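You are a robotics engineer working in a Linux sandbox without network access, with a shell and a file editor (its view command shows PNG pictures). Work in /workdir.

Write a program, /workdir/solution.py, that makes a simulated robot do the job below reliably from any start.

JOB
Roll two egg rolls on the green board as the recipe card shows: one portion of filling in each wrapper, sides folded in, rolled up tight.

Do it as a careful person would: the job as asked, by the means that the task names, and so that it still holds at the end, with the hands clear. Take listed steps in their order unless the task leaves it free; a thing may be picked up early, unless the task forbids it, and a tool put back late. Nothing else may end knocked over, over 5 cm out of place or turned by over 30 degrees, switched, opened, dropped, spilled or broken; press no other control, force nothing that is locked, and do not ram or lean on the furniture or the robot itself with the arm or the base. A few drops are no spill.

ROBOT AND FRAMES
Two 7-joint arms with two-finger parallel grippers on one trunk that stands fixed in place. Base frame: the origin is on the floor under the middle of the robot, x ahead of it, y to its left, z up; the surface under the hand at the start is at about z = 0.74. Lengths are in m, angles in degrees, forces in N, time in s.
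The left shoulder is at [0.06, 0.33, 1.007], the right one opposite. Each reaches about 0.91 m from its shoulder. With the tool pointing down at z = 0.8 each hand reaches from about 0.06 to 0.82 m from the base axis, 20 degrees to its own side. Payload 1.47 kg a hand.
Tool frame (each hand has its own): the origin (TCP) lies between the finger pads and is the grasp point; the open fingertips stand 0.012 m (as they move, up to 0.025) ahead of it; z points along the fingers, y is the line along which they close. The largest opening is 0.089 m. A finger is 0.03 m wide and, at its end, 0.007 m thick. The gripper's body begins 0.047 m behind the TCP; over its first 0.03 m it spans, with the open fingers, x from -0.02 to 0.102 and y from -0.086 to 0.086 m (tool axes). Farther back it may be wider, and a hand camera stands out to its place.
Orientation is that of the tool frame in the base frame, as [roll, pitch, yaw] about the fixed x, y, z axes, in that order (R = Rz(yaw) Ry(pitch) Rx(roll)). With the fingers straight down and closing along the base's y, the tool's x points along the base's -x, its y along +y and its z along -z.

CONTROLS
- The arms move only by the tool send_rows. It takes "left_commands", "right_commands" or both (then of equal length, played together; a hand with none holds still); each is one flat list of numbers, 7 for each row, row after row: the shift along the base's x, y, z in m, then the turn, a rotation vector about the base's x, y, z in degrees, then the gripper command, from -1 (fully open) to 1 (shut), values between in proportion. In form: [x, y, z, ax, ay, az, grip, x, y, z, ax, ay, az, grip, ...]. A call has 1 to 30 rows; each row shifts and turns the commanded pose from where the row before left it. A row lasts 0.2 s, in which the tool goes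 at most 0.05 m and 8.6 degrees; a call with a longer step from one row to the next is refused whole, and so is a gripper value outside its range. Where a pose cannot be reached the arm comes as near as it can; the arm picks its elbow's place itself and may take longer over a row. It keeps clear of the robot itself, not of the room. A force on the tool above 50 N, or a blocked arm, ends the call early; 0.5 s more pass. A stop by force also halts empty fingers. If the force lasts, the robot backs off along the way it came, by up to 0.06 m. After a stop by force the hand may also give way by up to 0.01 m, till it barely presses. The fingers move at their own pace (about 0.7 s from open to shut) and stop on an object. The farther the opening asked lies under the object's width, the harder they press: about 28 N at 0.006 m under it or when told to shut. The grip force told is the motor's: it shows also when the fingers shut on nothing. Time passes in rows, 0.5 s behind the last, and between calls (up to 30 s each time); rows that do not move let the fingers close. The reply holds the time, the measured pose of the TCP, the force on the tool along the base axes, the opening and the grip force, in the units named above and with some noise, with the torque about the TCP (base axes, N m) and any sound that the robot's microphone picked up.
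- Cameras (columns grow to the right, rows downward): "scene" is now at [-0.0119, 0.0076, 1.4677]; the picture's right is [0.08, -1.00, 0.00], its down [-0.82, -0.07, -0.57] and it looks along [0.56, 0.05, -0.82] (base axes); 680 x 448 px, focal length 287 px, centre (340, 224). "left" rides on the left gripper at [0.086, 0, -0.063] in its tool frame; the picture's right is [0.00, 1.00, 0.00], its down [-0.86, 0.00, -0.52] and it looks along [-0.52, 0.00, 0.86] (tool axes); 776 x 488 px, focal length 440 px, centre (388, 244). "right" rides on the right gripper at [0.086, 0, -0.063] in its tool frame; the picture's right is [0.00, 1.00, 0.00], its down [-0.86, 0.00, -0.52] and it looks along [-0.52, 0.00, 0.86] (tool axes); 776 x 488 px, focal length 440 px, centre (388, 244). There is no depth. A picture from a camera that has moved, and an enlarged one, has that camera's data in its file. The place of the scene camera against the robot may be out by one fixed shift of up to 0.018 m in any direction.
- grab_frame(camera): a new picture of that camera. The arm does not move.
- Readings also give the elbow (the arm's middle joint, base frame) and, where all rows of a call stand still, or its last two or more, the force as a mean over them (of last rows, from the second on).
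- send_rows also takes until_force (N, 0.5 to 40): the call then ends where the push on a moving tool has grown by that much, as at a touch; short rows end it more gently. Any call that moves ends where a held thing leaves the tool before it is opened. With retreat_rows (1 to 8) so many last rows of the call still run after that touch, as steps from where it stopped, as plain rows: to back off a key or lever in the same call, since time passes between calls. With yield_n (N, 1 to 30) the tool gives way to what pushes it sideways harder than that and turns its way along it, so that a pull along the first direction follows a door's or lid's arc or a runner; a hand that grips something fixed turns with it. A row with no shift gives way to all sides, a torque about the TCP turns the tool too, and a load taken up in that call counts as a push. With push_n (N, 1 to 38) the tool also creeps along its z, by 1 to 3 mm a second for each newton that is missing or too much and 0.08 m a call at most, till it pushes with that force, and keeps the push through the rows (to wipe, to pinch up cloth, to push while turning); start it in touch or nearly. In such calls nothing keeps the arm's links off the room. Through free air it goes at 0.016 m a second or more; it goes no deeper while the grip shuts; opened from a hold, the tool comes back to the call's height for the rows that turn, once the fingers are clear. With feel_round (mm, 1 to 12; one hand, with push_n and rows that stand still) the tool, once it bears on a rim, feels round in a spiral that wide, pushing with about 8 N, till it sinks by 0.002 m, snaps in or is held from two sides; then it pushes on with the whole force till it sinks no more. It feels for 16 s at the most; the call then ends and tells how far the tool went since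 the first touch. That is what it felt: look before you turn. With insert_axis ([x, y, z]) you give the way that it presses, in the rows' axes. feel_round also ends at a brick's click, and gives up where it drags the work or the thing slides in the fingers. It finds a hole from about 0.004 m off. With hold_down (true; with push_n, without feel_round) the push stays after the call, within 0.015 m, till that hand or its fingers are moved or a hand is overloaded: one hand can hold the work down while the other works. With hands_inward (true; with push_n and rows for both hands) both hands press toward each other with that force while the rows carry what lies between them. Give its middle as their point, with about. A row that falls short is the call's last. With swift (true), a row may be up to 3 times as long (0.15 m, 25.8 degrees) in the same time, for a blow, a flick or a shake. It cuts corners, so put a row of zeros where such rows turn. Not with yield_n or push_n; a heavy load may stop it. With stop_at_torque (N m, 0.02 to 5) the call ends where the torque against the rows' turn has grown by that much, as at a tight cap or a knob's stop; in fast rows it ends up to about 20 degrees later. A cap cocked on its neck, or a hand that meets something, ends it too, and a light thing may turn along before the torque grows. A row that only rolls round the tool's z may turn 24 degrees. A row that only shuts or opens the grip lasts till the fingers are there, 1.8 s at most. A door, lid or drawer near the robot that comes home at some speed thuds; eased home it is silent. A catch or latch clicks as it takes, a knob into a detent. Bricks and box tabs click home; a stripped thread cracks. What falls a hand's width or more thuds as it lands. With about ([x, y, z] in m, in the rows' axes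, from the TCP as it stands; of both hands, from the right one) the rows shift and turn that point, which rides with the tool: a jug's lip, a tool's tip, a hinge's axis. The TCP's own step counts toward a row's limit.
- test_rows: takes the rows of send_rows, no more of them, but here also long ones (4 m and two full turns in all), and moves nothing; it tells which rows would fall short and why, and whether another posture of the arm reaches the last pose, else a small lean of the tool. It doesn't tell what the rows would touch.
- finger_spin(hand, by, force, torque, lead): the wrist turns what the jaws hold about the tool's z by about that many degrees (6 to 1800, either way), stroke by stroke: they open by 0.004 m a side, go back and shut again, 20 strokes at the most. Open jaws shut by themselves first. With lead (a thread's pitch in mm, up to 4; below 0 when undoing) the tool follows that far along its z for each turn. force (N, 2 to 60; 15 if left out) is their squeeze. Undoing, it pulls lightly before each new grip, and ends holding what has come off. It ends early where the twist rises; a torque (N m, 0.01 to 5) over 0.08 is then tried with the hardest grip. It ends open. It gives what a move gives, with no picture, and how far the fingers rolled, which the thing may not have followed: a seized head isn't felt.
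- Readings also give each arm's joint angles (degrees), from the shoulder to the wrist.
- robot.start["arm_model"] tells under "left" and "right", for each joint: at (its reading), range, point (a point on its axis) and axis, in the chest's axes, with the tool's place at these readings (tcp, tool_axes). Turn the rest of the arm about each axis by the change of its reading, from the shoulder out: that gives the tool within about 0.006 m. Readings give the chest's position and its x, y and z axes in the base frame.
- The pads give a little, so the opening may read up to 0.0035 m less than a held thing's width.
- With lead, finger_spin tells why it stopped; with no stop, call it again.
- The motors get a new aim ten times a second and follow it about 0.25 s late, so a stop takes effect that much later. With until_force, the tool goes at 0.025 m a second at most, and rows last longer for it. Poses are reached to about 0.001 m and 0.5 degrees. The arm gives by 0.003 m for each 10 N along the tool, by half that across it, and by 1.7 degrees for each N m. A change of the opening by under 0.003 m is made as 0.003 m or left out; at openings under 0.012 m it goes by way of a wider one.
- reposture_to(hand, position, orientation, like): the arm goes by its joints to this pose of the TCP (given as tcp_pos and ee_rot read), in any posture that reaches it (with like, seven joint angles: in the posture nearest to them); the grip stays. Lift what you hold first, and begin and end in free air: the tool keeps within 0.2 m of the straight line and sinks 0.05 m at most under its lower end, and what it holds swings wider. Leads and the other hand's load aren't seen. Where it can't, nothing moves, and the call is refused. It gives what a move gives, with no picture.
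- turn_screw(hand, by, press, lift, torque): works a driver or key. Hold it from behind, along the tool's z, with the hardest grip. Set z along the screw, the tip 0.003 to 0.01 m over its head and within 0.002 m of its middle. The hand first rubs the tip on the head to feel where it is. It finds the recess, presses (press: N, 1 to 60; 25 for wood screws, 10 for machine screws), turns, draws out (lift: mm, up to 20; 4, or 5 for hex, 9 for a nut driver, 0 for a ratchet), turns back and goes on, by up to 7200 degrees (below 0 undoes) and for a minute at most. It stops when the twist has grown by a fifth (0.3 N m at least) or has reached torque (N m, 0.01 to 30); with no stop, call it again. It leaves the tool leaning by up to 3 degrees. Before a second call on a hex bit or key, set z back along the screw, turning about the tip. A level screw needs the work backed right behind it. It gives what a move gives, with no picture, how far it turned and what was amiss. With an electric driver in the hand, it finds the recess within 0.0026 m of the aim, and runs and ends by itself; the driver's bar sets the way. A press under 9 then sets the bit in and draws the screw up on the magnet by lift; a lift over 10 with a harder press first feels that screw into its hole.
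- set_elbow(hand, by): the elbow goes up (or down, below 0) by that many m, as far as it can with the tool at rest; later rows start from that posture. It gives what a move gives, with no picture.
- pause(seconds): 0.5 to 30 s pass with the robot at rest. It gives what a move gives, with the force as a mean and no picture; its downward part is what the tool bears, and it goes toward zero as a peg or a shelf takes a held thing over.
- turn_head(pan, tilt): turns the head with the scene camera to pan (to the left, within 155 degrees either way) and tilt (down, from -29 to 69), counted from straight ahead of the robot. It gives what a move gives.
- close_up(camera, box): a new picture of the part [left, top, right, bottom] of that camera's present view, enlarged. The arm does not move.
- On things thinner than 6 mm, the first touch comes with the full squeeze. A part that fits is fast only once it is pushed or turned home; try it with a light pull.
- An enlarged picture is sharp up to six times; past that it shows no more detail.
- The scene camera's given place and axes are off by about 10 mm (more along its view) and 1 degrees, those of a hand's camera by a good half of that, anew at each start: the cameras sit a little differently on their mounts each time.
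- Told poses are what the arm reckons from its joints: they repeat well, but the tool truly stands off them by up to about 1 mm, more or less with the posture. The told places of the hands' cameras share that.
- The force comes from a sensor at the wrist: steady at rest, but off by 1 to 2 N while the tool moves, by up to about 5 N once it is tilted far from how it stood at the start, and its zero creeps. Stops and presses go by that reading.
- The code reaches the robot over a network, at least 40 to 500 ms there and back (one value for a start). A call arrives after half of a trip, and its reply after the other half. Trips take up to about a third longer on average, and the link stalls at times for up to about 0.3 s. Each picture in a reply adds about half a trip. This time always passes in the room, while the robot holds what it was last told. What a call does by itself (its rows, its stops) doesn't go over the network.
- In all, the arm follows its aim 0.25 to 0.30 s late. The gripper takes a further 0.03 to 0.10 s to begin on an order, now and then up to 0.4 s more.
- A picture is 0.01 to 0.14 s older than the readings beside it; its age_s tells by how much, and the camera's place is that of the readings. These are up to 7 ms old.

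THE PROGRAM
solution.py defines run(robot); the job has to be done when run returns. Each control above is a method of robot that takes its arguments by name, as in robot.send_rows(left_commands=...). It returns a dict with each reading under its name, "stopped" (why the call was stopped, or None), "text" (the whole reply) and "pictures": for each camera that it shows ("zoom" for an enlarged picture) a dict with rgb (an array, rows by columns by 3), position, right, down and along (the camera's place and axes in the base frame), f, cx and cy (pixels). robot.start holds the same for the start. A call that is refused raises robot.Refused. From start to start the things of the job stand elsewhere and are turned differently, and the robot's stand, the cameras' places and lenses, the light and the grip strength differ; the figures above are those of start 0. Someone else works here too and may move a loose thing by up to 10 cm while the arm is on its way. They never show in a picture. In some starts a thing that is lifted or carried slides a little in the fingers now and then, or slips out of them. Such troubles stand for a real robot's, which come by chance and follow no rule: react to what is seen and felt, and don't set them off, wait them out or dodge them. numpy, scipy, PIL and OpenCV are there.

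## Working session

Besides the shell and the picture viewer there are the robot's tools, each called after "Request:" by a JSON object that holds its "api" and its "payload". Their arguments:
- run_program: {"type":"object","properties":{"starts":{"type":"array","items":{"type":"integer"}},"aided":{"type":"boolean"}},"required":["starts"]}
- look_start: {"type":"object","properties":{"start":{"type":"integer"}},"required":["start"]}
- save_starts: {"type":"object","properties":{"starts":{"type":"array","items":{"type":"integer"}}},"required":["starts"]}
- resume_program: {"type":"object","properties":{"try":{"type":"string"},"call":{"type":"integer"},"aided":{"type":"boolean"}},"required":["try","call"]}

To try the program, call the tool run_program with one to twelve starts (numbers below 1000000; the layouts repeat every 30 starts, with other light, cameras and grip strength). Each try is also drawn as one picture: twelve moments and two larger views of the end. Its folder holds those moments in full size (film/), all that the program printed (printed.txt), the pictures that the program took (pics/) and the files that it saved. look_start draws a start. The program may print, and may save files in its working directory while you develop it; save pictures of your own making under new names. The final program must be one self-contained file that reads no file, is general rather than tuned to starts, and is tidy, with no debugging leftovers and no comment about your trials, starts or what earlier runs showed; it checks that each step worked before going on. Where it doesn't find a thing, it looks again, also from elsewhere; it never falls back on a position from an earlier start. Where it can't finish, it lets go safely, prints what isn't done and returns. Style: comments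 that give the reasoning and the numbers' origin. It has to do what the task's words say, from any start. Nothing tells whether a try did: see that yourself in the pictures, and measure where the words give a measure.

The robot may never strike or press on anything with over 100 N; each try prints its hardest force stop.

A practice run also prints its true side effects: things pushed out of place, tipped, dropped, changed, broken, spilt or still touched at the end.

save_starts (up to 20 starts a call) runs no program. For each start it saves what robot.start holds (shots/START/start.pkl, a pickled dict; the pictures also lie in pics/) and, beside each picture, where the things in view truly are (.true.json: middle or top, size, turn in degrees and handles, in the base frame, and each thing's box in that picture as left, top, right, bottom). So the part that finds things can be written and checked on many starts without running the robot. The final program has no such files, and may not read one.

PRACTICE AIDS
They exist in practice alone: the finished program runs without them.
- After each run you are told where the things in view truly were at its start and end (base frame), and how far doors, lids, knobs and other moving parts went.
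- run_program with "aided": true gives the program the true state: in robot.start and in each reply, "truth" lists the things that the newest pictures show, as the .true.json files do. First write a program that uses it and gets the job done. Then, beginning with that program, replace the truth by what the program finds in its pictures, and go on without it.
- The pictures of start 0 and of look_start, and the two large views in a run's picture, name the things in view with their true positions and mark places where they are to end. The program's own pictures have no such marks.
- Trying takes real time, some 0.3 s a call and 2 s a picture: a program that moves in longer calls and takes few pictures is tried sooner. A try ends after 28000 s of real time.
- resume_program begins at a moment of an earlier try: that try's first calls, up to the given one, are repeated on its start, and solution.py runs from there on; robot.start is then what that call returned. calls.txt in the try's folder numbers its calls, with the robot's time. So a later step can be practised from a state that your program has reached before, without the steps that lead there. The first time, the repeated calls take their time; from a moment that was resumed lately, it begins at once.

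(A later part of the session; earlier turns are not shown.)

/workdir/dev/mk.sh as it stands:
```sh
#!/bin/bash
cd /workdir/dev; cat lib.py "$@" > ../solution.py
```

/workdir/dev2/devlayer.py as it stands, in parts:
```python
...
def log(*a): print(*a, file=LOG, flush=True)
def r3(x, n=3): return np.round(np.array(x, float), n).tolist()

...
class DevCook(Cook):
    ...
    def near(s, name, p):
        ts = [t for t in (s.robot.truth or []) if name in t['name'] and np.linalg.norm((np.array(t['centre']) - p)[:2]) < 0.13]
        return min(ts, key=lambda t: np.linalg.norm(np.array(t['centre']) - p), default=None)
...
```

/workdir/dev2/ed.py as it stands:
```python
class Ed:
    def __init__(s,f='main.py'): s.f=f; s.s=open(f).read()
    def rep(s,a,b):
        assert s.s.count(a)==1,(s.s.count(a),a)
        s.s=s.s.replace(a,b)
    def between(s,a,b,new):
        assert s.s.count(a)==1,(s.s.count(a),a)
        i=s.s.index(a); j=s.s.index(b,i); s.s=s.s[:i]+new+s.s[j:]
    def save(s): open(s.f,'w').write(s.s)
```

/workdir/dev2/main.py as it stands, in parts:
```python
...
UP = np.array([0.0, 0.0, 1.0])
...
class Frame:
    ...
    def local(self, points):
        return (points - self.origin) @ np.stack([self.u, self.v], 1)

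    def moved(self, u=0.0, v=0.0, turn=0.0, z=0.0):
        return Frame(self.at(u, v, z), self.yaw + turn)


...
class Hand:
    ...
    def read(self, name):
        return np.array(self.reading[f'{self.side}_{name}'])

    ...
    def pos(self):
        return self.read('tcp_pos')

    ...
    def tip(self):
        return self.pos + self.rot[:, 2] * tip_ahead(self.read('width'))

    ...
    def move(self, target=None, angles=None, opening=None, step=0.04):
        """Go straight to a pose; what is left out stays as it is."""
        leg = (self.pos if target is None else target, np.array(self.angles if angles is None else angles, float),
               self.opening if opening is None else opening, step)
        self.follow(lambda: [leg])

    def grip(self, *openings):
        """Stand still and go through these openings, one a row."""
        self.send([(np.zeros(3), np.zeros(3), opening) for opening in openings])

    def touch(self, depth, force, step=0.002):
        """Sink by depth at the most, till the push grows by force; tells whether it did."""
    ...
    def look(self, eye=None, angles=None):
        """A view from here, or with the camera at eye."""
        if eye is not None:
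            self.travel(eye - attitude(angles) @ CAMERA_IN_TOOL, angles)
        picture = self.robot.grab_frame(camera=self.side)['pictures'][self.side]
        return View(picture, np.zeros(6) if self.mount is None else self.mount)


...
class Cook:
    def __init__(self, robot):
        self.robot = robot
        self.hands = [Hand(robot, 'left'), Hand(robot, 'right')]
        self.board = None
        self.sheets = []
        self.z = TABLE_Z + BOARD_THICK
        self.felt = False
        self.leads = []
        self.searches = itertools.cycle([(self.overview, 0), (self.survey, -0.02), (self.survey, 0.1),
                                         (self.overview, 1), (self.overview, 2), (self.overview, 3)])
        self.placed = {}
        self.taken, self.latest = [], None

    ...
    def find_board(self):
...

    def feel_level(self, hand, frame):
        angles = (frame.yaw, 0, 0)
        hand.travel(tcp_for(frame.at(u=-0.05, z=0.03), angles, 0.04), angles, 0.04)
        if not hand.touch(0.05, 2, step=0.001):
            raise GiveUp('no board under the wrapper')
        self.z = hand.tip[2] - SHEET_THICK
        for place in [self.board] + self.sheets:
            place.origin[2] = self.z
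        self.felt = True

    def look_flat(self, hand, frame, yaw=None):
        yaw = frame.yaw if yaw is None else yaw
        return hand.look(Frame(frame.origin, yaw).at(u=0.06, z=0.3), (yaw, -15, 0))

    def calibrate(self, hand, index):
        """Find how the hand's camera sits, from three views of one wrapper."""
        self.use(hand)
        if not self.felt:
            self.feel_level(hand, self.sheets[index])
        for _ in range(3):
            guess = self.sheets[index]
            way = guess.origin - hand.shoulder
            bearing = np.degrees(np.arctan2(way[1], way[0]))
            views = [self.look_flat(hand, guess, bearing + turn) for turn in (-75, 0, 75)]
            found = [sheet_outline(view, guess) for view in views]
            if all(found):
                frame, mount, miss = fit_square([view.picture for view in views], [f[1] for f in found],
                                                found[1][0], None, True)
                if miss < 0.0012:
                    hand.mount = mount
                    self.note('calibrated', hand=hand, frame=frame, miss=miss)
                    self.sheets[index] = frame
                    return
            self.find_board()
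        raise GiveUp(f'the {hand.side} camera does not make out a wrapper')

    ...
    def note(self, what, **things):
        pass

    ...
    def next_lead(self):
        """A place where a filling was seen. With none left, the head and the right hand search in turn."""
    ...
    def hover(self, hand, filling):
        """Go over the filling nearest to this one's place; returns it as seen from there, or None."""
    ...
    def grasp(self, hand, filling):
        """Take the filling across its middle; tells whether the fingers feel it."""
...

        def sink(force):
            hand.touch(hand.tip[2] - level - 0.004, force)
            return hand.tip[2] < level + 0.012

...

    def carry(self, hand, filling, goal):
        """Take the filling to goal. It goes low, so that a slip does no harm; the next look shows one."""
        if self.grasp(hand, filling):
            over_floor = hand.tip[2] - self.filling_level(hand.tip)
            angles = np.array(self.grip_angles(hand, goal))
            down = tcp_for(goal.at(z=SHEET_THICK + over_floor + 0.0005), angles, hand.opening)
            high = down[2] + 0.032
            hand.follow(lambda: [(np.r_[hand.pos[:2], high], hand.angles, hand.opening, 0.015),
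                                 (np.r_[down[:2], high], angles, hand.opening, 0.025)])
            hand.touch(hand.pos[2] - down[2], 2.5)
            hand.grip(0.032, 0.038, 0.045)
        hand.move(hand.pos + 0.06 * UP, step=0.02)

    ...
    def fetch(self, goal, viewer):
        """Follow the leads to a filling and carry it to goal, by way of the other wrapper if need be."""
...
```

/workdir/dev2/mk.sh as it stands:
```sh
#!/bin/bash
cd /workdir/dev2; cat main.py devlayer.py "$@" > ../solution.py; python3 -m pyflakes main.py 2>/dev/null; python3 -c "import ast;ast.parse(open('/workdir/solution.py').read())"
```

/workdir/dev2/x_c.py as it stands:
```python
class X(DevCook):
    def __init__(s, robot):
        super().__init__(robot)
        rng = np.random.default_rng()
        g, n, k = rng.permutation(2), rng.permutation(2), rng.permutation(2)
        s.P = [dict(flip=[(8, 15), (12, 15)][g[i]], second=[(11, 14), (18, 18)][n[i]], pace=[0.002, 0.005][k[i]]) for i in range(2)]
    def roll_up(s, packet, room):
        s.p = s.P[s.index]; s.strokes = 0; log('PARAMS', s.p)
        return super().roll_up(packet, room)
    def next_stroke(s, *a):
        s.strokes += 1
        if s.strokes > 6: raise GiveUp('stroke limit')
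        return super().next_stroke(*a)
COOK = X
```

```bash
cd /workdir/runs; grep -E "^(filling|grip|placed)|w=0\.0[12]" 058_start104/log.txt | cut -c1-150 | head -70; cat 058_start104/printed.txt; grep -h GRIP 0*/log.txt | cut -c1-400
```

```text
filling #24 err [0.0008, 0.0013] yawerr -2.4 tilt 0
   .29 t=84.0 r n=6 - p=[0.5469, -0.172, 0.8015] F=[-0.2, 0.1, -0.1] w=0.0252 g=0.1  
   .30 t=87.5 r n=14 U p=[0.5472, -0.1711, 0.7825] F=[-0.1, 0.1, -0.3] w=0.0252 g=0.6 stopped in row 12 (right hand): the force on the tool change 
filling #38 err [-0.0002, 0.0026] yawerr -0.4 tilt 1
   .43 t=123.1 r n=6 - p=[0.5488, -0.171, 0.8015] F=[0.0, 0.1, -0.3] w=0.0252 g=0.1  
   .44 t=126.7 r n=14 U p=[0.5493, -0.1707, 0.7803] F=[-0.1, 0.0, -0.4] w=0.0248 g=3.2 stopped in row 13 (right hand): the force on the tool change 
grip #44 w 0.0248 g 3.2
   .45 t=131.3 r n=17 - p=[0.3572, 0.0827, 0.822] F=[-0.4, 0.0, -0.3] w=0.0248 g=0.1  
   .46 t=135.7 r n=17 U p=[0.3581, 0.0823, 0.7901] F=[-0.2, 0.2, 0.0] w=0.0248 g=0.1  
filling #54 err [0.0005, 0.0024] yawerr -0.4 tilt 1
   .59 t=171.4 r n=6 - p=[0.5503, -0.1704, 0.8019] F=[-0.2, 0.0, -0.1] w=0.0244 g=0.1  
   .60 t=175.3 r n=15 U p=[0.5504, -0.1702, 0.779] F=[0.0, -0.1, -0.7] w=0.0248 g=0.9 stopped in row 15 (right hand): the force on the tool change 
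grip #60 w 0.0248 g 0.9
   .63 t=180.9 r n=6 - p=[0.55, -0.1707, 0.8016] F=[-0.1, 0.1, -0.2] w=0.0226 g=0.0  
   .64 t=184.3 r n=14 U p=[0.5504, -0.1698, 0.7825] F=[-0.2, 0.1, -0.2] w=0.0229 g=0.3 stopped in row 12 (right hand): the force on the tool change 
filling #72 err [0.0004, 0.0018] yawerr -1.6 tilt 1
   .77 t=219.6 r n=6 - p=[0.5502, -0.1691, 0.8016] F=[-0.1, 0.0, -0.1] w=0.0252 g=0.1  
   .78 t=223.4 r n=14 U p=[0.5502, -0.169, 0.7738] F=[-0.3, -0.1, 0.6] w=0.0252 g=0.7  
grip #78 w 0.0252 g 0.7
   .81 t=229.2 r n=6 - p=[0.5504, -0.1695, 0.8016] F=[-0.1, 0.1, -0.3] w=0.0218 g=0.0  
   .82 t=232.7 r n=14 U p=[0.5505, -0.1694, 0.7829] F=[-0.2, 0.1, 0.2] w=0.0229 g=1.1 stopped in row 12 (right hand): the force on the tool change 
Not done: no filling can be brought to the wrapper
GRIP 0.03 0.0344/0.1 0.0304/0.3 0.0304/0.1 0.0304/0.5
GRIP 0.029 0.0344/0.0 0.0292/0.0 0.0292/0.1 0.0292/0.0
GRIP 0.0285 0.0344/0.0 0.0284/0.8 0.0284/0.4 0.0284/0.1
GRIP 0.028 0.0344/0.1 0.0288/0.7 0.0288/0.5 0.0288/0.1
GRIP 0.0275 0.0336/0.0 0.0280/0.8 0.0280/0.8 0.0280/0.1
GRIP 0.027 0.0336/0.1 0.0272/0.8 0.0272/1.0 0.0272/1.2
GRIP 0.027 0.0340/0.0 0.0272/0.3 0.0272/0.6 0.0272/1.2
GRIP 0.0265 0.0344/0.0 0.0268/0.8 0.0268/0.3 0.0268/0.4
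GRIP 0.0265 0.0336/0.0 0.0272/0.7 0.0264/0.1 0.0268/0.5
GRIP 0.026 0.0336/0.0 0.0260/0.6 0.0260/0.4 0.0260/0.5
GRIP 0.026 0.0336/0.1 0.0260/0.7 0.0260/0.1 0.0260/0.6
GRIP 0.026 0.0340/0.0 0.0260/0.3 0.0260/0.4 0.0260/0.2
GRIP 0.027 0.0340/0.1 0.0272/0.0 0.0272/0.2 0.0272/0.0
GRIP 0.028 0.0340/0.0 0.0280/0.0 0.0280/0.1 0.0280/0.0
GRIP 0.029 0.0340/0.2 0.0292/0.0 0.0292/0.1 0.0292/0.1
GRIP 0.03 0.0340/0.1 0.0301/0.1 0.0301/0.0 0.0301/0.5
GRIP 0.029 0.0340/0.1 0.0288/0.6 0.0288/0.2 0.0288/0.4
GRIP 0.0285 0.0337/0.0 0.0288/0.0 0.0288/0.2 0.0288/0.1
GRIP 0.028 0.0337/0.1 0.0275/0.1 0.0275/0.6 0.0275/0.8
GRIP 0.0275 0.0337/0.0 0.0275/0.1 0.0275/0.1 0.0275/0.0
GRIP 0.027 0.0337/0.0 0.0268/0.1 0.0268/0.1 0.0268/0.1
GRIP 0.027 0.0337/0.0 0.0268/0.0 0.0268/0.0 0.0268/0.0
GRIP 0.0265 0.0337/0.0 0.0265/0.0 0.0268/0.1 0.0268/0.1
GRIP 0.0265 0.0337/0.1 0.0265/0.1 0.0265/0.0 0.0265/0.0
GRIP 0.026 0.0337/0.0 0.0256/0.0 0.0256/0.0 0.0256/0.1
GRIP 0.026 0.0337/0.0 0.0256/0.0 0.0256/0.1 0.0256/0.1
GRIP 0.026 0.0337/0.1 0.0256/0.1 0.0256/0.0 0.0256/0.1
GRIP 0.027 0.0337/0.1 0.0265/0.1 0.0265/0.0 0.0265/0.0
GRIP 0.028 0.0337/0.0 0.0275/0.1 0.0275/0.2 0.0275/0.0
GRIP 0.029 0.0337/0.0 0.0284/0.1 0.0284/0.1 0.0284/0.1
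GRIP 0.03 0.0337/0.2 0.0295/0.3 0.0295/0.0 0.0295/0.4
GRIP 0.029 0.0337/0.1 0.0288/0.0 0.0288/0.1 0.0288/1.0
GRIP 0.0285 0.0337/0.1 0.0288/0.2 0.0288/0.7 0.0288/0.3
GRIP 0.028 0.0337/0.0 0.0281/0.9 0.0281/0.4 0.0281/0.8
GRIP 0.0275 0.0340/0.0 0.0236/13.0 0.0275/0.1 0.0281/0.0
GRIP 0.027 0.0340/0.1 0.0272/0.6 0.0272/0.6 0.0272/0.2
GRIP 0.027 0.0340/0.1 0.0275/0.2 0.0275/0.7 0.0275/0.9
GRIP 0.0265 0.0344/0.1 0.0268/0.6 0.0268/0.2 0.0268/0.3
GRIP 0.0265 0.0337/0.1 0.0268/0.1 0.0272/0.4 0.0272/0.7
GRIP 0.026 0.0340/0.1 0.0239/17.4 0.0268/0.8 0.0268/0.3
GRIP 0.026 0.0337/0.0 0.0265/0.4 0.0265/1.5 0.0265/0.9
GRIP 0.026 0.0340/0.0 0.0265/0.1 0.0268/0.5 0.0268/0.3
GRIP 0.027 0.0337/0.0 0.0268/0.3 0.0268/0.1 0.0268/0.3
GRIP 0.028 0.0337/0.1 0.0275/0.1 0.0275/0.1 0.0275/0.0
GRIP 0.029 0.0337/0.1 0.0288/0.1 0.0288/0.0 0.0288/0.1
GRIP stepwise ['0.0260/2.1', '0.0268/1.0', '0.0260/2.1', '0.0264/1.6', '0.0260/2.2', '0.0268/1.4', '0.0268/1.4', '0.0268/1.0', '0.0268/1.1', '0.0268/1.2', '0.0260/1.9', '0.0268/1.2', '0.0260/1.9', '0.0260/2.2', '0.0268/1.5', '0.0260/1.8']
GRIP ramp ['0.0256/1.5', '0.0256/1.4', '0.0260/1.2', '0.0264/1.0', '0.0268/0.0', '0.0268/0.1', '0.0268/0.1', '0.0268/0.0']
GRIP direct ['0.0268/0.0', '0.0268/0.1', '0.0268/0.1', '0.0268/0.1', '0.0268/0.0', '0.0268/0.0', '0.0268/0.0', '0.0268/0.0', '0.0268/0.1', '0.0268/0.0', '0.0268/0.2', '0.0268/0.1']
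GRIP stepwise ['0.0261/2.4', '0.0269/1.4', '0.0269/1.5', '0.0269/1.8', '0.0261/1.5', '0.0269/1.3', '0.0261/2.2', '0.0269/1.5', '0.0265/2.5', '0.0269/1.5', '0.0261/2.6', '0.0261/2.6', '0.0269/1.8', '0.0261/1.3', '0.0265/1.9', '0.0261/2.2']
GRIP ramp ['0.0265/1.9', '0.0265/1.9', '0.0261/2.5', '0.0261/2.6', '0.0261/1.9', '0.0273/2.5', '0.0269/1.6', '0.0261/2.4']
GRIP direct ['0.0261/2.3', '0.0261/1.9', '0.0265/2.0', '0.0261/1.6', '0.0261/1.5', '0.0265/1.3', '0.0261/2.1', '0.0265/1.9', '0.0269/0.0', '0.0265/0.9', '0.0269/0.2', '0.0269/0.3']
GRIP stepwise ['0.0265/2.5', '0.0265/2.2', '0.0268/0.9', '0.0268/1.7', '0.0268/1.3', '0.0268/1.5', '0.0272/1.7', '0.0265/2.0', '0.0265/2.2', '0.0259/2.1', '0.0268/1.4', '0.0265/2.0', '0.0268/1.2', '0.0265/2.4', '0.0268/1.5', '0.0259/5.7']
GRIP ramp ['0.0265/1.9', '0.0268/0.9', '0.0268/0.2', '0.0252/16.0', '0.0265/0.0', '0.0268/0.3', '0.0265/0.6', '0.0272/0.4']
GRIP direct ['0.0268/0.5', '0.0268/0.7', '0.0268/0.4', '0.0265/0.6', '0.0265/0.8', '0.0268/0.4', '0.0268/0.3', '0.0268/0.2', '0.0265/1.2', '0.0265/0.5', '0.0268/0.3', '0.0268/0.5']
```

```bash
cd /workdir/dev2; cp main.py main_v4.py; python3 - <<'E'
from ed import Ed
e=Ed()
e.between('''        def sink(force):''','''    def carry(''','''        if hand.touch(hand.tip[2] - level - 0.004, 1.5):
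            hand.move(hand.pos + 0.002 * UP)
        if hand.tip[2] < level + 0.014:
            # A filling dents from 7 N on, and jaws that close far in one go overshoot with 20 N. So they
            # come in by their least step of 3 mm, each in a call of its own, and aim 0.7 mm narrower
            # each time till they feel it. The narrowest is for a filling that stands on edge.
            hand.grip(0.04, 0.036, 0.036)
            for opening in np.arange(0.0265, 0.0205, -0.0007):
                for spare in (0.0062, 0.0031, 0):
                    hand.grip(*[opening + spare] * 2)
                self.note('grip', hand=hand)
                if hand.read('grasp_force') > 0.9:
                    return True
        hand.grip(0.045)
        return False

''')
e.between('''    def feel_level(''','''    def look_flat(''','')
e.rep('''        if not self.felt:
            self.feel_level(hand, self.sheets[index])
''','')
e.rep('''        self.felt = False
''','')
e.save()
E
cat > x_g.py <<'E'
class X(DevCook):
    def work(s):
        s.find_board(); s.calibrate(s.hands[1], 0); hand = s.hands[1]
        for k in range(12):
            lead = s.next_lead() if k == 0 else goal
            f = s.hover(hand, lead)
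            goal = s.sheets[0].moved(u=-0.08 + 0.06 * (k % 2), turn=10 * (k % 3))
            log('CARRY'); s.carry(hand, f, goal)
            hand.look(); t = s.near('pork', hand.pos)
            print(t and (r3(goal.local(np.array(t['centre'])) * 1000, 0), t['tilt']), end='; ')
COOK = X
E
./mk.sh x_g.py
```

```text
(no output)
```

Request:
{"api": "run_program", "payload": {"starts": [90,91,104], "aided": true}}

```text
start 90: the program ran to its end; ended at 322 s after 221 calls; force stops 0; side effects: portion1 broken; picture: runs/059_start90/film.png
truly, at the start (base frame, m): square wrapper middle [0.513, 0.282, 0.753], its own corners [[0.416, 0.399, 0.753], [0.396, 0.185, 0.753], [0.61, 0.165, 0.753], [0.63, 0.379, 0.753]], 100% lying open; square wrapper middle [0.489, 0.033, 0.753], its own corners [[0.392, 0.15, 0.753], [0.372, -0.064, 0.753], [0.586, -0.084, 0.753], [0.606, 0.13, 0.753]], 100% lying open; pork filling portion middle [0.545, -0.25, 0.756], turned -67.0 degrees; pork filling portion middle [0.609, -0.223, 0.756], turned -67.0 degrees; green rolling board middle [0.501, 0.157, 0.746], turned -95.0 degrees; square filling dish middle [0.577, -0.236, 0.746], turned -67.0 degrees; mini egg roll middle [0.44, -0.51, 0.757], turned 0.0 degrees
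truly, at the end (base frame, m): square wrapper middle [0.513, 0.282, 0.753], its own corners [[0.416, 0.399, 0.753], [0.396, 0.185, 0.753], [0.61, 0.165, 0.753], [0.63, 0.379, 0.753]], 100% lying open; square wrapper middle [0.489, 0.033, 0.753], its own corners [[0.392, 0.15, 0.753], [0.372, -0.064, 0.753], [0.586, -0.084, 0.753], [0.606, 0.13, 0.753]], 100% lying open; pork filling portion middle [0.545, -0.249, 0.756], turned -67.0 degrees; pork filling portion middle [0.469, 0.036, 0.766], turned -76.0 degrees; mini egg roll middle [0.44, -0.51, 0.757], turned 0.0 degrees; mini egg roll middle [0.44, -0.562, 0.757], turned 0.0 degrees; mini egg roll middle [0.44, -0.614, 0.757], turned 0.0 degrees; mini egg roll middle [0.44, -0.666, 0.757], turned 0.0 degrees; small baking sheet middle [0.5, -0.588, 0.745], turned -90.0 degrees; mini egg roll middle [0.56, -0.51, 0.757], turned 0.0 degrees; mini egg roll middle [0.56, -0.562, 0.757], turned 0.0 degrees; mini egg roll middle [0.56, -0.614, 0.757], turned 0.0 degrees; mini egg roll middle [0.56, -0.666, 0.757], turned 0.0 degrees
([0.0, 0.0], 0); ([-1.0, 1.0], 0); ([-1.0, 2.0], 0); ([0.0, 1.0], 0); ([-1.0, 2.0], 0); ([-2.0, 0.0], 0); ([59.0, -0.0], 0); ([-1.0, -0.0], 0); ([1.0, 1.0], 0); ([-5.0, 1.0], 31); ([-2.0, 2.0], 31); ([-0.0, 2.0], 30);

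start 91: the program ran to its end; ended at 407 s after 264 calls; force stops 0; side effects: portion0 broken; picture: runs/059_start91/film.png
truly, at the start (base frame, m): square wrapper middle [0.609, 0.299, 0.753], its own corners [[0.51, 0.414, 0.753], [0.494, 0.2, 0.753], [0.709, 0.184, 0.753], [0.724, 0.399, 0.753]], 100% lying open; square wrapper middle [0.591, 0.05, 0.753], its own corners [[0.492, 0.165, 0.753], [0.476, -0.05, 0.753], [0.691, -0.065, 0.753], [0.706, 0.149, 0.753]], 100% lying open; pork filling portion middle [0.604, -0.251, 0.756], turned -98.0 degrees; pork filling portion middle [0.673, -0.26, 0.756], turned -98.0 degrees; green rolling board middle [0.6, 0.175, 0.746], turned -94.0 degrees; mini egg roll middle [0.54, -0.614, 0.757], turned 0.0 degrees; mini egg roll middle [0.54, -0.562, 0.757], turned 0.0 degrees; mini egg roll middle [0.54, -0.666, 0.757], turned 0.0 degrees; mini egg roll middle [0.54, -0.51, 0.757], turned 0.0 degrees; rack leg middle [0.53, -0.8, 0.783], turned -90.0 degrees; small baking sheet middle [0.6, -0.588, 0.745], turned -90.0 degrees; rack leg middle [0.53, -0.84, 0.783], turned -90.0 degrees; mini egg roll middle [0.66, -0.614, 0.757], turned 0.0 degrees; leg block middle [0.53, -0.86, 0.75], turned -90.0 degrees; mini egg roll middle [0.66, -0.562, 0.757], turned 0.0 degrees; mini egg roll middle [0.66, -0.666, 0.757], turned 0.0 degrees
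truly, at the end (base frame, m): square wrapper middle [0.609, 0.299, 0.753], its own corners [[0.51, 0.414, 0.753], [0.494, 0.2, 0.753], [0.709, 0.184, 0.753], [0.724, 0.399, 0.753]], 100% lying open; square wrapper middle [0.591, 0.05, 0.753], its own corners [[0.492, 0.165, 0.753], [0.476, -0.05, 0.753], [0.691, -0.065, 0.753], [0.706, 0.149, 0.753]], 100% lying open; pork filling portion middle [0.569, 0.052, 0.765], turned -75.0 degrees; pork filling portion middle [0.673, -0.26, 0.756], turned -98.0 degrees; mini egg roll middle [0.54, -0.51, 0.757], turned 0.0 degrees; mini egg roll middle [0.54, -0.562, 0.757], turned 0.0 degrees; mini egg roll middle [0.54, -0.614, 0.757], turned 0.0 degrees; mini egg roll middle [0.54, -0.666, 0.757], turned 0.0 degrees; small baking sheet middle [0.6, -0.588, 0.745], turned -90.0 degrees; rack leg middle [0.53, -0.8, 0.783], turned -90.0 degrees
([-1.0, 2.0], 0); ([-1.0, 3.0], 0); ([1.0, 2.0], 0); ([-1.0, 1.0], 0); ([-1.0, 3.0], 0); ([-0.0, 3.0], 0); ([-0.0, 2.0], 0); ([0.0, 2.0], 0); ([-0.0, 3.0], 0); ([-0.0, 2.0], 0); ([0.0, 3.0], 0); ([-1.0, 3.0], 0);

start 104: the program ran to its end; ended at 484 s after 261 calls; force stops 0; side effects: portion1 broken; picture: runs/059_start104/film.png
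truly, at the start (base frame, m): square wrapper middle [0.422, 0.339, 0.753], its own corners [[0.308, 0.44, 0.753], [0.322, 0.225, 0.753], [0.536, 0.239, 0.753], [0.523, 0.453, 0.753]], 100% lying open; square wrapper middle [0.438, 0.09, 0.753], its own corners [[0.324, 0.19, 0.753], [0.338, -0.024, 0.753], [0.552, -0.011, 0.753], [0.539, 0.204, 0.753]], 100% lying open; pork filling portion middle [0.487, -0.207, 0.756], turned -59.0 degrees; pork filling portion middle [0.547, -0.17, 0.756], turned -59.0 degrees; recipe card middle [0.74, 0.281, 0.873], turned -94.0 degrees; green rolling board middle [0.43, 0.214, 0.746], turned -86.0 degrees; square filling dish middle [0.517, -0.188, 0.746], turned -59.0 degrees
truly, at the end (base frame, m): square wrapper middle [0.422, 0.339, 0.753], its own corners [[0.308, 0.44, 0.753], [0.322, 0.225, 0.753], [0.536, 0.239, 0.753], [0.523, 0.453, 0.753]], 100% lying open; square wrapper middle [0.438, 0.09, 0.753], its own corners [[0.324, 0.19, 0.753], [0.338, -0.024, 0.753], [0.552, -0.011, 0.753], [0.539, 0.204, 0.753]], 100% lying open; pork filling portion middle [0.487, -0.206, 0.756], turned -59.0 degrees; pork filling portion middle [0.418, 0.088, 0.765], turned -67.0 degrees; mini egg roll middle [0.39, -0.512, 0.757], turned 0.0 degrees; mini egg roll middle [0.39, -0.564, 0.757], turned 0.0 degrees; mini egg roll middle [0.39, -0.46, 0.757], turned 0.0 degrees; mini egg roll middle [0.39, -0.616, 0.757], turned 0.0 degrees; small baking sheet middle [0.45, -0.538, 0.745], turned -90.0 degrees; mini egg roll middle [0.51, -0.512, 0.757], turned 0.0 degrees; mini egg roll middle [0.51, -0.564, 0.757], turned 0.0 degrees; mini egg roll middle [0.51, -0.46, 0.757], turned 0.0 degrees; mini egg roll middle [0.51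, -0.616, 0.757], turned 0.0 degrees; green rolling board middle [0.43, 0.214, 0.746], turned -86.0 degrees
([-0.0, 3.0], 0); ([-30.0, 8.0], 0); ([0.0, 1.0], 0); ([-0.0, 2.0], 0); ([0.0, 1.0], 0); ([0.0, 1.0], 0); ([1.0, 2.0], 0); ([0.0, 1.0], 0); ([1.0, 2.0], 0); ([-48.0, 2.0], 0); ([0.0, 2.0], 0); ([0.0, 1.0], 0);
```

```bash
cd /workdir/runs; python3 - <<'E'
import glob,re
for d in sorted(glob.glob('059_*')):
    L=open(d+'/log.txt').read().split('\n')
    for i,l in enumerate(L):
        if l.startswith('CARRY'):
            out=[]
            for m in L[i+1:i+60]:
                if m.startswith(('filling','sheet')): break
                k=re.search(r'n=(\d+) (\S) p=\[.*?, .*?, (.*?)\].* w=(\S+) g=(\S+) (.*)',m)
                if k and float(k[4])<0.0335: out.append('%s%s%.1f/%s%s'%(k[2] if k[2]!='-' else '',k[1]+':' if k[1]!='2' else '',float(k[4])*1000,k[5],'!' if k[6].strip() else ''))
            print(d[4:],' '.join(out))
E
```

```text
start104 32.6/0.1 29.2/0.0 26.6/1.3 17:26.6/1.3 U16:26.6/0.7
start104 32.6/0.1 29.2/0.0 26.6/1.2 7:26.3/0.0! 3:26.3/0.1 U16:26.3/0.0!
start104 32.6/0.0 29.2/0.0 26.6/0.7 31.4/0.0 28.9/0.1 26.3/1.7 7:26.3/1.0 U17:26.3/1.5
start104 32.9/0.1 30.0/0.0 26.6/0.0! 31.8/0.1 29.2/0.1 25.9/0.8! 30.7/0.1 28.1/0.0 25.5/1.4 7:25.5/0.8 U16:25.5/0.3
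start104 32.6/0.0 29.2/0.0 26.3/0.4 32.6/0.0 28.5/0.0 25.9/0.8 30.7/0.0 27.8/0.0 25.2/1.3 7:25.2/0.5 U16:25.2/0.6
start104 32.9/0.0 30.0/0.1 26.3/0.1 31.8/0.0 29.2/0.0 25.9/0.0! 31.1/0.1 28.1/0.0 25.2/0.1 30.3/0.1 27.4/0.1 24.8/0.7 29.6/0.1 26.6/0.2 24.4/1.1 7:24.4/1.5 U16:24.4/1.4
start104 32.6/0.1 29.2/0.1 26.3/0.4 31.4/0.1 28.5/0.1 25.5/0.2 31.4/0.0 28.9/0.0 25.2/0.7 30.7/0.0 28.1/0.1 24.4/1.4 7:24.4/1.0 U17:24.4/1.0
start104 32.9/0.1 29.6/0.0 26.6/0.3 31.8/0.1 28.9/0.1 25.9/0.4 30.7/0.2 28.1/0.0 25.2/0.5 30.3/0.1 27.4/0.0 24.8/1.1 7:24.8/1.6 U16:24.8/1.4
start104 33.3/0.0 29.2/0.1 26.3/0.6 32.6/0.0 29.2/0.1 26.3/0.3 31.4/0.1 28.5/0.0 25.5/0.1! 30.7/0.0 27.8/0.1 24.8/0.6! 29.6/0.0 26.6/0.1 24.4/0.9 29.2/0.1 25.9/0.0 23.7/1.8 7:23.7/1.9 U16:23.7/1.6
start104 32.9/0.1 30.0/0.0 26.6/0.1 31.8/0.1 28.9/0.0 25.9/0.3 30.7/0.2 28.1/0.1 25.2/0.5 30.0/0.2 27.4/0.1 24.8/1.1 7:24.1/0.0 U16:24.1/0.1
start104 32.6/0.1 29.2/0.1 26.3/0.1 32.6/0.0 28.5/0.1 25.5/0.2 31.4/0.0 28.5/0.0 25.5/0.2 30.7/0.1 27.8/0.0 24.8/0.4! 29.6/0.0 26.6/0.0 24.1/1.1 5:24.1/0.7 U16:24.1/0.7
start104 32.6/0.1 29.6/0.0 26.3/0.0 31.4/0.1 28.5/0.1 25.5/0.1 31.4/0.0 28.5/0.1 25.5/0.0 30.3/0.1 27.8/0.1 24.8/1.0 7:24.8/0.0 U16:24.8/0.4
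start90 32.4/0.2 29.6/0.2 27.3/1.1 18:26.9/0.9 U16:26.9/1.2
start90 33.1/0.1 30.0/0.1 26.5/0.7 32.4/0.0 28.9/0.6 26.5/1.0 7:26.1/1.2 U16:26.5/1.7
start90 32.8/0.1 29.6/0.0 27.7/2.2! 7:27.3/0.7 U17:27.3/1.1
start90 33.1/0.0 30.0/0.0 26.9/1.1 7:26.9/1.5 U17:26.9/1.4
start90 32.4/0.1 29.3/0.1 26.9/1.4 7:26.9/0.5 U16:26.9/0.9
start90 33.1/0.1 29.3/0.0 26.9/1.2 7:26.9/1.0 U17:26.9/1.2
start90 32.8/0.1 29.6/0.1 24.6/17.8 7:26.9/0.0! 6:26.9/0.0 U16:26.9/0.1
start90 33.1/0.2 29.3/0.0 26.5/0.4 32.4/0.1 29.3/0.1 26.5/0.5 31.6/0.1 28.5/0.1 23.8/12.5 6:25.4/0.0! 5:25.4/0.0 U17:25.7/0.9
start90 33.1/0.1 30.0/0.1 26.1/0.6 32.0/0.0 29.3/0.0 26.1/0.5 31.2/0.2 28.1/0.1 25.7/0.8 30.4/0.1 27.3/0.1 25.0/1.0 7:25.0/0.8 U16:25.0/0.8
start90 32.8/0.1 30.0/0.0 26.1/0.6 32.0/0.0 29.3/0.1 26.1/0.3 31.2/0.1 28.1/0.0 25.7/1.0 7:25.4/0.5 U16:25.4/0.0!
start90 32.4/0.0 29.6/0.0 26.5/0.1 31.6/0.1 28.5/0.0 25.7/0.2 31.6/0.1 28.5/0.0 25.7/0.0 30.4/0.1 27.7/0.2 25.0/0.5 29.6/0.0 26.9/0.0 24.2/1.1 7:24.2/0.9 U16:24.2/0.8
start90 32.8/0.1 29.6/0.1 26.9/0.1 31.6/0.0 28.9/0.0 25.7/0.1 31.6/0.0 28.9/0.1 25.0/0.3 30.8/0.2 27.7/0.1 25.0/0.0 30.0/0.0 26.9/0.1 23.8/0.9! 29.6/0.1 25.7/0.0 23.0/1.3 7:23.0/0.9 U16:23.0/0.8
start91 32.6/0.0 29.2/0.1 26.6/1.5 17:26.6/1.1 U16:26.6/1.1
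start91 32.6/0.0 29.2/0.0 27.4/0.8 31.8/0.0 28.9/0.0 26.3/1.6! 7:26.3/1.2 U16:26.3/1.2
start91 32.6/0.1 29.2/0.0 26.6/1.0 7:26.6/0.8 U16:26.6/0.5
start91 32.9/0.1 30.0/0.1 26.6/0.0! 31.4/0.1 28.9/0.0 25.9/0.8 31.1/0.1 28.1/0.1 25.5/1.0 7:25.5/0.9 U16:25.5/0.9
start91 32.6/0.1 29.6/0.0 26.6/0.9 31.4/0.0 28.9/0.1 25.9/1.3 7:25.9/0.5 U17:25.9/0.3
start91 32.9/0.0 30.0/0.1 26.3/0.7 31.8/0.1 29.2/0.1 25.9/0.0! 31.1/0.0 28.1/0.1 25.5/0.4 30.3/0.0 27.4/0.0 24.8/1.3 7:24.8/1.5 U16:24.8/0.6
start91 33.3/0.1 29.2/0.1 26.3/0.0 32.6/0.1 29.2/0.1 25.5/0.9 31.4/0.1 28.5/0.1 25.2/0.0! 30.3/0.2 27.8/0.0 24.8/0.1! 30.0/0.1 26.6/0.1 23.3/2.3 7:23.7/1.7 U16:23.7/2.0
start91 32.6/0.1 29.2/0.2 26.3/0.0 32.6/0.0 29.2/0.0 26.3/0.1 31.1/0.0 28.5/0.0 25.5/0.7 30.3/0.1 27.4/0.1 24.8/0.4 29.6/0.0 26.6/0.0 24.1/1.6 7:24.1/1.1 U17:24.1/1.3
start91 32.6/0.0 29.2/0.2 26.3/0.1 32.6/0.1 29.2/0.1 26.3/0.1 31.1/0.0 28.5/0.1 25.5/0.4 30.3/0.1 27.8/0.1 23.3/2.8 7:23.3/2.1 U16:23.3/2.5
start91 33.3/0.2 30.0/0.0 25.9/0.2 31.8/0.2 29.2/0.1 25.9/0.4 31.1/0.1 28.1/0.0 25.2/0.8 30.3/0.0 27.4/0.0 24.8/0.3 29.6/0.0 26.3/0.0 24.1/1.6 7:24.1/1.5 U16:24.1/1.3
start91 32.6/0.0 29.2/0.1 26.3/0.0 32.6/0.1 29.2/0.0 26.3/0.1 31.1/0.0 28.5/0.1 25.5/0.1 30.3/0.1 27.4/0.1 24.8/0.2 29.6/0.0 26.3/0.2 24.4/1.4 7:24.4/1.0 U16:24.4/0.8
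start91 32.6/0.0 29.6/0.1 26.6/0.2 31.4/0.0 28.9/0.0 25.5/0.5 31.4/0.0 28.9/0.0 25.2/0.4 30.7/0.1 28.1/0.1 24.8/0.1! 29.6/0.0 26.6/0.0 24.1/0.8 28.9/0.0 25.9/0.0 23.3/2.1 7:23.3/1.8 U16:23.3/1.6
```

```bash
cd /workdir/dev2; python3 - <<'E'
from ed import Ed
e=Ed()
e.between('''        if hand.touch(hand.tip[2] - level - 0.004, 1.5):''','''    def carry(''','''        if hand.touch(hand.tip[2] - level - 0.004, 1.5):
            hand.move(hand.pos + 0.002 * UP)
        if hand.tip[2] < level + 0.014:
            # A filling dents from 7 N on, and jaws that close on it may squeeze with 20 N. So they only
            # centre it, take their last step above it, and slide down over its round sides, which grips
            # with 1 to 2 N. The narrower openings are for a filling that lies tilted or on edge.
            hand.grip(0.038, 0.034, 0.0303)
            low = hand.pos
            for opening in (0.0262, 0.0249, 0.0235, 0.0221, 0.0207):
                hand.move(low + 0.026 * UP, step=0.006)
                hand.grip(0.0303, *[opening] * 5)
                hand.touch(hand.pos[2] - low[2], 12, step=0.003)
                self.note('grip', hand=hand)
                if hand.tip[2] > level + 0.014:
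                    break
                if hand.read('grasp_force') > 0.45:
                    return True
                hand.grip(0.0303)
        hand.grip(0.045)
        return False

''')
e.save()
E
./mk.sh x_g.py
```

```text
(no output)
```

Request:
{"api": "run_program", "payload": {"starts": [90,91,104], "aided": true}}

```text
start 90: the program ran to its end; ended at 55 s after 25 calls; force stops 0; side effects: none; picture: runs/060_start90/film.png
truly, at the start (base frame, m): square wrapper middle [0.513, 0.282, 0.753], its own corners [[0.416, 0.399, 0.753], [0.396, 0.185, 0.753], [0.61, 0.165, 0.753], [0.63, 0.379, 0.753]], 100% lying open; square wrapper middle [0.489, 0.033, 0.753], its own corners [[0.392, 0.15, 0.753], [0.372, -0.064, 0.753], [0.586, -0.084, 0.753], [0.606, 0.13, 0.753]], 100% lying open; pork filling portion middle [0.545, -0.25, 0.756], turned -67.0 degrees; pork filling portion middle [0.609, -0.223, 0.756], turned -67.0 degrees; green rolling board middle [0.501, 0.157, 0.746], turned -95.0 degrees; square filling dish middle [0.577, -0.236, 0.746], turned -67.0 degrees; mini egg roll middle [0.44, -0.51, 0.757], turned 0.0 degrees
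truly, at the end (base frame, m): square wrapper middle [0.513, 0.282, 0.753], its own corners [[0.416, 0.399, 0.753], [0.396, 0.185, 0.753], [0.61, 0.165, 0.753], [0.63, 0.379, 0.753]], 100% lying open; square wrapper middle [0.489, 0.033, 0.753], its own corners [[0.392, 0.15, 0.753], [0.372, -0.064, 0.753], [0.586, -0.084, 0.753], [0.606, 0.13, 0.753]], 100% lying open; pork filling portion middle [0.545, -0.249, 0.756], turned -67.0 degrees; pork filling portion middle [0.607, -0.224, 0.756], turned -67.0 degrees; mini egg roll middle [0.44, -0.51, 0.757], turned 0.0 degrees; mini egg roll middle [0.44, -0.562, 0.757], turned 0.0 degrees; mini egg roll middle [0.44, -0.614, 0.757], turned 0.0 degrees; mini egg roll middle [0.44, -0.666, 0.757], turned 0.0 degrees; small baking sheet middle [0.5, -0.588, 0.745], turned -90.0 degrees; mini egg roll middle [0.56, -0.51, 0.757], turned 0.0 degrees; mini egg roll middle [0.56, -0.562, 0.757], turned 0.0 degrees; mini egg roll middle [0.56, -0.614, 0.757], turned 0.0 degrees; mini egg roll middle [0.56, -0.666, 0.757], turned 0.0 degrees
None; Traceback (most recent call last):
  File "solution.py", line 984, in run
    cook.work()
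    ~~~~~~~~~^^
  File "solution.py", line 998, in work
    log('CARRY'); s.carry(hand, f, goal)
                  ~~~~~~~^^^^^^^^^^^^^^^
  File "solution.py", line 604, in carry
    if self.grasp(hand, filling):
       ~~~~~~~~~~^^^^^^^^^^^^^^^
  File "solution.py", line 578, in grasp
    level, angles = self.filling_level(filling.origin), self.grip_angles(hand, filling)
                                       ^^^^^^^^^^^^^^
AttributeError: 'NoneType' object has no attribute 'origin'

start 91: the program ran to its end; ended at 461 s after 242 calls; force stops 0; side effects: portion0 broken; picture: runs/060_start91/film.png
truly, at the start (base frame, m): square wrapper middle [0.609, 0.299, 0.753], its own corners [[0.51, 0.414, 0.753], [0.494, 0.2, 0.753], [0.709, 0.184, 0.753], [0.724, 0.399, 0.753]], 100% lying open; square wrapper middle [0.591, 0.05, 0.753], its own corners [[0.492, 0.165, 0.753], [0.476, -0.05, 0.753], [0.691, -0.065, 0.753], [0.706, 0.149, 0.753]], 100% lying open; pork filling portion middle [0.604, -0.251, 0.756], turned -98.0 degrees; pork filling portion middle [0.673, -0.26, 0.756], turned -98.0 degrees; green rolling board middle [0.6, 0.175, 0.746], turned -94.0 degrees; mini egg roll middle [0.54, -0.614, 0.757], turned 0.0 degrees; mini egg roll middle [0.54, -0.562, 0.757], turned 0.0 degrees; mini egg roll middle [0.54, -0.666, 0.757], turned 0.0 degrees; mini egg roll middle [0.54, -0.51, 0.757], turned 0.0 degrees; rack leg middle [0.53, -0.8, 0.783], turned -90.0 degrees; small baking sheet middle [0.6, -0.588, 0.745], turned -90.0 degrees; rack leg middle [0.53, -0.84, 0.783], turned -90.0 degrees; mini egg roll middle [0.66, -0.614, 0.757], turned 0.0 degrees; leg block middle [0.53, -0.86, 0.75], turned -90.0 degrees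; mini egg roll middle [0.66, -0.562, 0.757], turned 0.0 degrees; mini egg roll middle [0.66, -0.666, 0.757], turned 0.0 degrees
truly, at the end (base frame, m): square wrapper middle [0.609, 0.299, 0.753], its own corners [[0.51, 0.414, 0.753], [0.494, 0.2, 0.753], [0.709, 0.184, 0.753], [0.724, 0.399, 0.753]], 100% lying open; square wrapper middle [0.599, 0.051, 0.753], its own corners [[0.501, 0.167, 0.753], [0.482, -0.046, 0.753], [0.696, -0.066, 0.753], [0.716, 0.148, 0.753]], 100% lying open; pork filling portion middle [0.573, 0.052, 0.765], turned -73.0 degrees; pork filling portion middle [0.673, -0.26, 0.756], turned -98.0 degrees; mini egg roll middle [0.54, -0.51, 0.757], turned 0.0 degrees; mini egg roll middle [0.54, -0.562, 0.757], turned 0.0 degrees; mini egg roll middle [0.54, -0.614, 0.757], turned 0.0 degrees; mini egg roll middle [0.54, -0.666, 0.757], turned 0.0 degrees; small baking sheet middle [0.6, -0.588, 0.745], turned -90.0 degrees; rack leg middle [0.53, -0.8, 0.783], turned -90.0 degrees
([0.0, 1.0], 0); ([0.0, 4.0], 0); ([0.0, 3.0], 0); ([1.0, 3.0], 0); ([2.0, 0.0], 0); ([-54.0, 20.0], 30); ([2.0, 4.0], 31); ([3.0, 3.0], 31); ([62.0, -18.0], 31); ([5.0, 6.0], 31); ([67.0, -6.0], 31); ([2.0, 1.0], 31);

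start 104: the program ran to its end; ended at 410 s after 182 calls; force stops 0; side effects: none; picture: runs/060_start104/film.png
truly, at the start (base frame, m): square wrapper middle [0.422, 0.339, 0.753], its own corners [[0.308, 0.44, 0.753], [0.322, 0.225, 0.753], [0.536, 0.239, 0.753], [0.523, 0.453, 0.753]], 100% lying open; square wrapper middle [0.438, 0.09, 0.753], its own corners [[0.324, 0.19, 0.753], [0.338, -0.024, 0.753], [0.552, -0.011, 0.753], [0.539, 0.204, 0.753]], 100% lying open; pork filling portion middle [0.487, -0.207, 0.756], turned -59.0 degrees; pork filling portion middle [0.547, -0.17, 0.756], turned -59.0 degrees; recipe card middle [0.74, 0.281, 0.873], turned -94.0 degrees; green rolling board middle [0.43, 0.214, 0.746], turned -86.0 degrees; square filling dish middle [0.517, -0.188, 0.746], turned -59.0 degrees
truly, at the end (base frame, m): square wrapper middle [0.422, 0.339, 0.753], its own corners [[0.308, 0.44, 0.753], [0.322, 0.225, 0.753], [0.536, 0.239, 0.753], [0.523, 0.453, 0.753]], 100% lying open; square wrapper middle [0.439, 0.09, 0.753], its own corners [[0.324, 0.19, 0.753], [0.338, -0.024, 0.753], [0.552, -0.011, 0.753], [0.539, 0.204, 0.753]], 100% lying open; pork filling portion middle [0.487, -0.207, 0.756], turned -59.0 degrees; pork filling portion middle [0.419, 0.088, 0.765], turned -67.0 degrees; mini egg roll middle [0.39, -0.512, 0.757], turned 0.0 degrees; mini egg roll middle [0.39, -0.564, 0.757], turned 0.0 degrees; mini egg roll middle [0.39, -0.46, 0.757], turned 0.0 degrees; mini egg roll middle [0.39, -0.616, 0.757], turned 0.0 degrees; small baking sheet middle [0.45, -0.538, 0.745], turned -90.0 degrees; mini egg roll middle [0.51, -0.512, 0.757], turned 0.0 degrees; mini egg roll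 middle [0.51, -0.564, 0.757], turned 0.0 degrees; mini egg roll middle [0.51, -0.46, 0.757], turned 0.0 degrees; mini egg roll middle [0.51, -0.616, 0.757], turned 0.0 degrees; green rolling board middle [0.43, 0.214, 0.746], turned -86.0 degrees
([-1.0, 0.0], 0); ([-0.0, 0.0], 0); ([60.0, -20.0], 0); ([-0.0, 1.0], 0); ([73.0, -7.0], 0); ([1.0, 2.0], 0); ([1.0, 1.0], 0); ([0.0, 1.0], 0); ([2.0, 3.0], 0); ([1.0, 1.0], 0); ([0.0, 1.0], 0); ([1.0, 1.0], 0);
```

```bash
cd /workdir/runs; cat > ../dev2/gr.py <<'E'
import glob,re,sys
for d in sorted(glob.glob('/workdir/runs/%s_*'%sys.argv[1])):
    L=open(d+'/log.txt').read().split('\n')
    for i,l in enumerate(L):
        if l.startswith('filling'):
            out=[]
            for m in L[i+1:i+60]:
                if m.startswith(('filling','sheet')): break
                k=re.search(r'n=(\d+) (\S) p=\[.*?, .*?, (.*?)\].* w=(\S+) g=(\S+) (.*)',m)
                if k and float(k[4])<0.028 and k[1]!='6': out.append('%s%.1f/%s%s'%(k[2] if k[2]!='-' else '',float(k[4])*1000,k[5],('!' if 'left the' in k[6] else '#') if k[6].strip() else ''))
            print(d.split('_')[-1],'t'+l.split('tilt ')[-1][:3],' '.join(out))
E
python3 ../dev2/gr.py 060
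```

```text
start104 t0 U26.6/1.8# 26.6/1.4 U26.6/0.6
start104 t0 U26.6/1.3 26.6/0.8 U26.6/1.3
start104 t0 U26.6/1.3 25.9/0.0 U25.9/0.1
start104 t0 
start104 t0 U26.6/1.3 U26.6/0.9
start104 t0 U26.3/0.0 U24.8/0.1 U24.1/0.8 24.1/0.0 U24.1/0.0
start104 t0 
start104 t0 U26.3/0.2 U25.2/0.6 25.2/1.4 U25.2/1.4
start104 t0 U26.3/0.5 26.3/0.2 U26.3/0.1
start104 t0 U26.3/0.8 26.3/0.0 U26.3/0.9
start104 t0 U26.3/1.0 26.3/0.0 U26.3/0.7
start104 t0 U26.3/0.5 26.3/0.4 U26.3/0.6
start104 t0 U26.3/1.2 26.3/1.1 U26.3/0.2
start104 t0 U26.6/0.6 26.6/0.0 U26.6/0.6
start90 t0 U27.3/2.1 26.1/0.1 U26.1/0.1
start91 t0 U25.5/2.3# 25.5/2.2 U25.5/1.8
start91 t0 U26.3/1.1 26.3/0.6 U26.3/1.0
start91 t0 U26.3/0.1 U25.2/1.1 25.2/0.3 U25.2/0.6
start91 t0 U26.3/0.1 U25.9/0.0 U25.5/1.9 24.1/0.8 U24.1/1.3
start91 t0 U26.3/0.4 U24.8/1.0 24.8/0.4 U24.8/0.3
start91 t0 U25.9/0.2 U25.2/0.5 24.8/0.0 U24.8/0.0
start91 t30 
start91 t30 U26.3/0.2 U25.2/0.1 U24.1/0.8 U23.7/1.2
start91 t31 U26.6/0.1 U24.8/0.2 U22.6/2.8 22.6/2.1 U22.6/2.4
start91 t31 U26.3/0.1 U24.4/0.6 24.4/0.1 U24.4/0.0
start91 t31 
start91 t31 U26.3/0.0 U24.8/0.5 U24.4/0.0#
start91 t31 U26.6/0.1 U24.8/0.3 U24.4/1.3 23.7/0.1 U23.7/0.1
start91 t31 
start91 t31 U25.5/0.0 U24.8/0.1 U22.9/2.6 22.9/2.5 U22.9/1.6
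```

```bash
cd /workdir/dev2; python3 - <<'E'
from ed import Ed
e=Ed()
e.between('''            # A filling dents from 7 N on, and jaws that close on it may''','''    def carry(''','''            # A filling dents from 7 N on, and jaws that meet more than 3 N squeeze with 20 N. So they come
            # in by their least step of 3 mm, and aim 0.7 mm narrower each time till they just feel it.
            # The narrowest openings are for a filling that stands on edge.
            hand.grip(0.04, 0.036)
            for opening in np.arange(0.0267, 0.0205, -0.0007):
                hand.grip(opening + 0.0062, opening + 0.0031, opening)
                self.note('grip', hand=hand)
                if hand.read('grasp_force') > 4:
                    hand.grip(opening, opening)
                if hand.read('grasp_force') > (1.05 if firmly else 0.65):
                    return True
        hand.grip(0.045)
        return False

''')
e.rep('def grasp(self, hand, filling):','def grasp(self, hand, filling, firmly):')
e.rep('def carry(self, hand, filling, goal):','def carry(self, hand, filling, goal, firmly):')
e.rep('if self.grasp(hand, filling):','if self.grasp(hand, filling, firmly):')
e.rep('''        for _ in range(12):
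            viewer''','''        for attempt in range(12):
            viewer''')
e.rep('self.fetch(goal, viewer)\n','self.fetch(goal, viewer, firmly=attempt > 1 and not lying)\n')
e.rep('def fetch(self, goal, viewer):','def fetch(self, goal, viewer, firmly):')
e.rep('self.carry(hand, filling, goal)\n','self.carry(hand, filling, goal, firmly)\n')
e.rep('self.carry(hand, filling, relay)\n','self.carry(hand, filling, relay, firmly)\n')
e.save()
E
./mk.sh x_c.py; python3 undef.py main.py
```

```text
undefined set()
attrs {'p'}
unused {'__init__', 'run', '_'}
```

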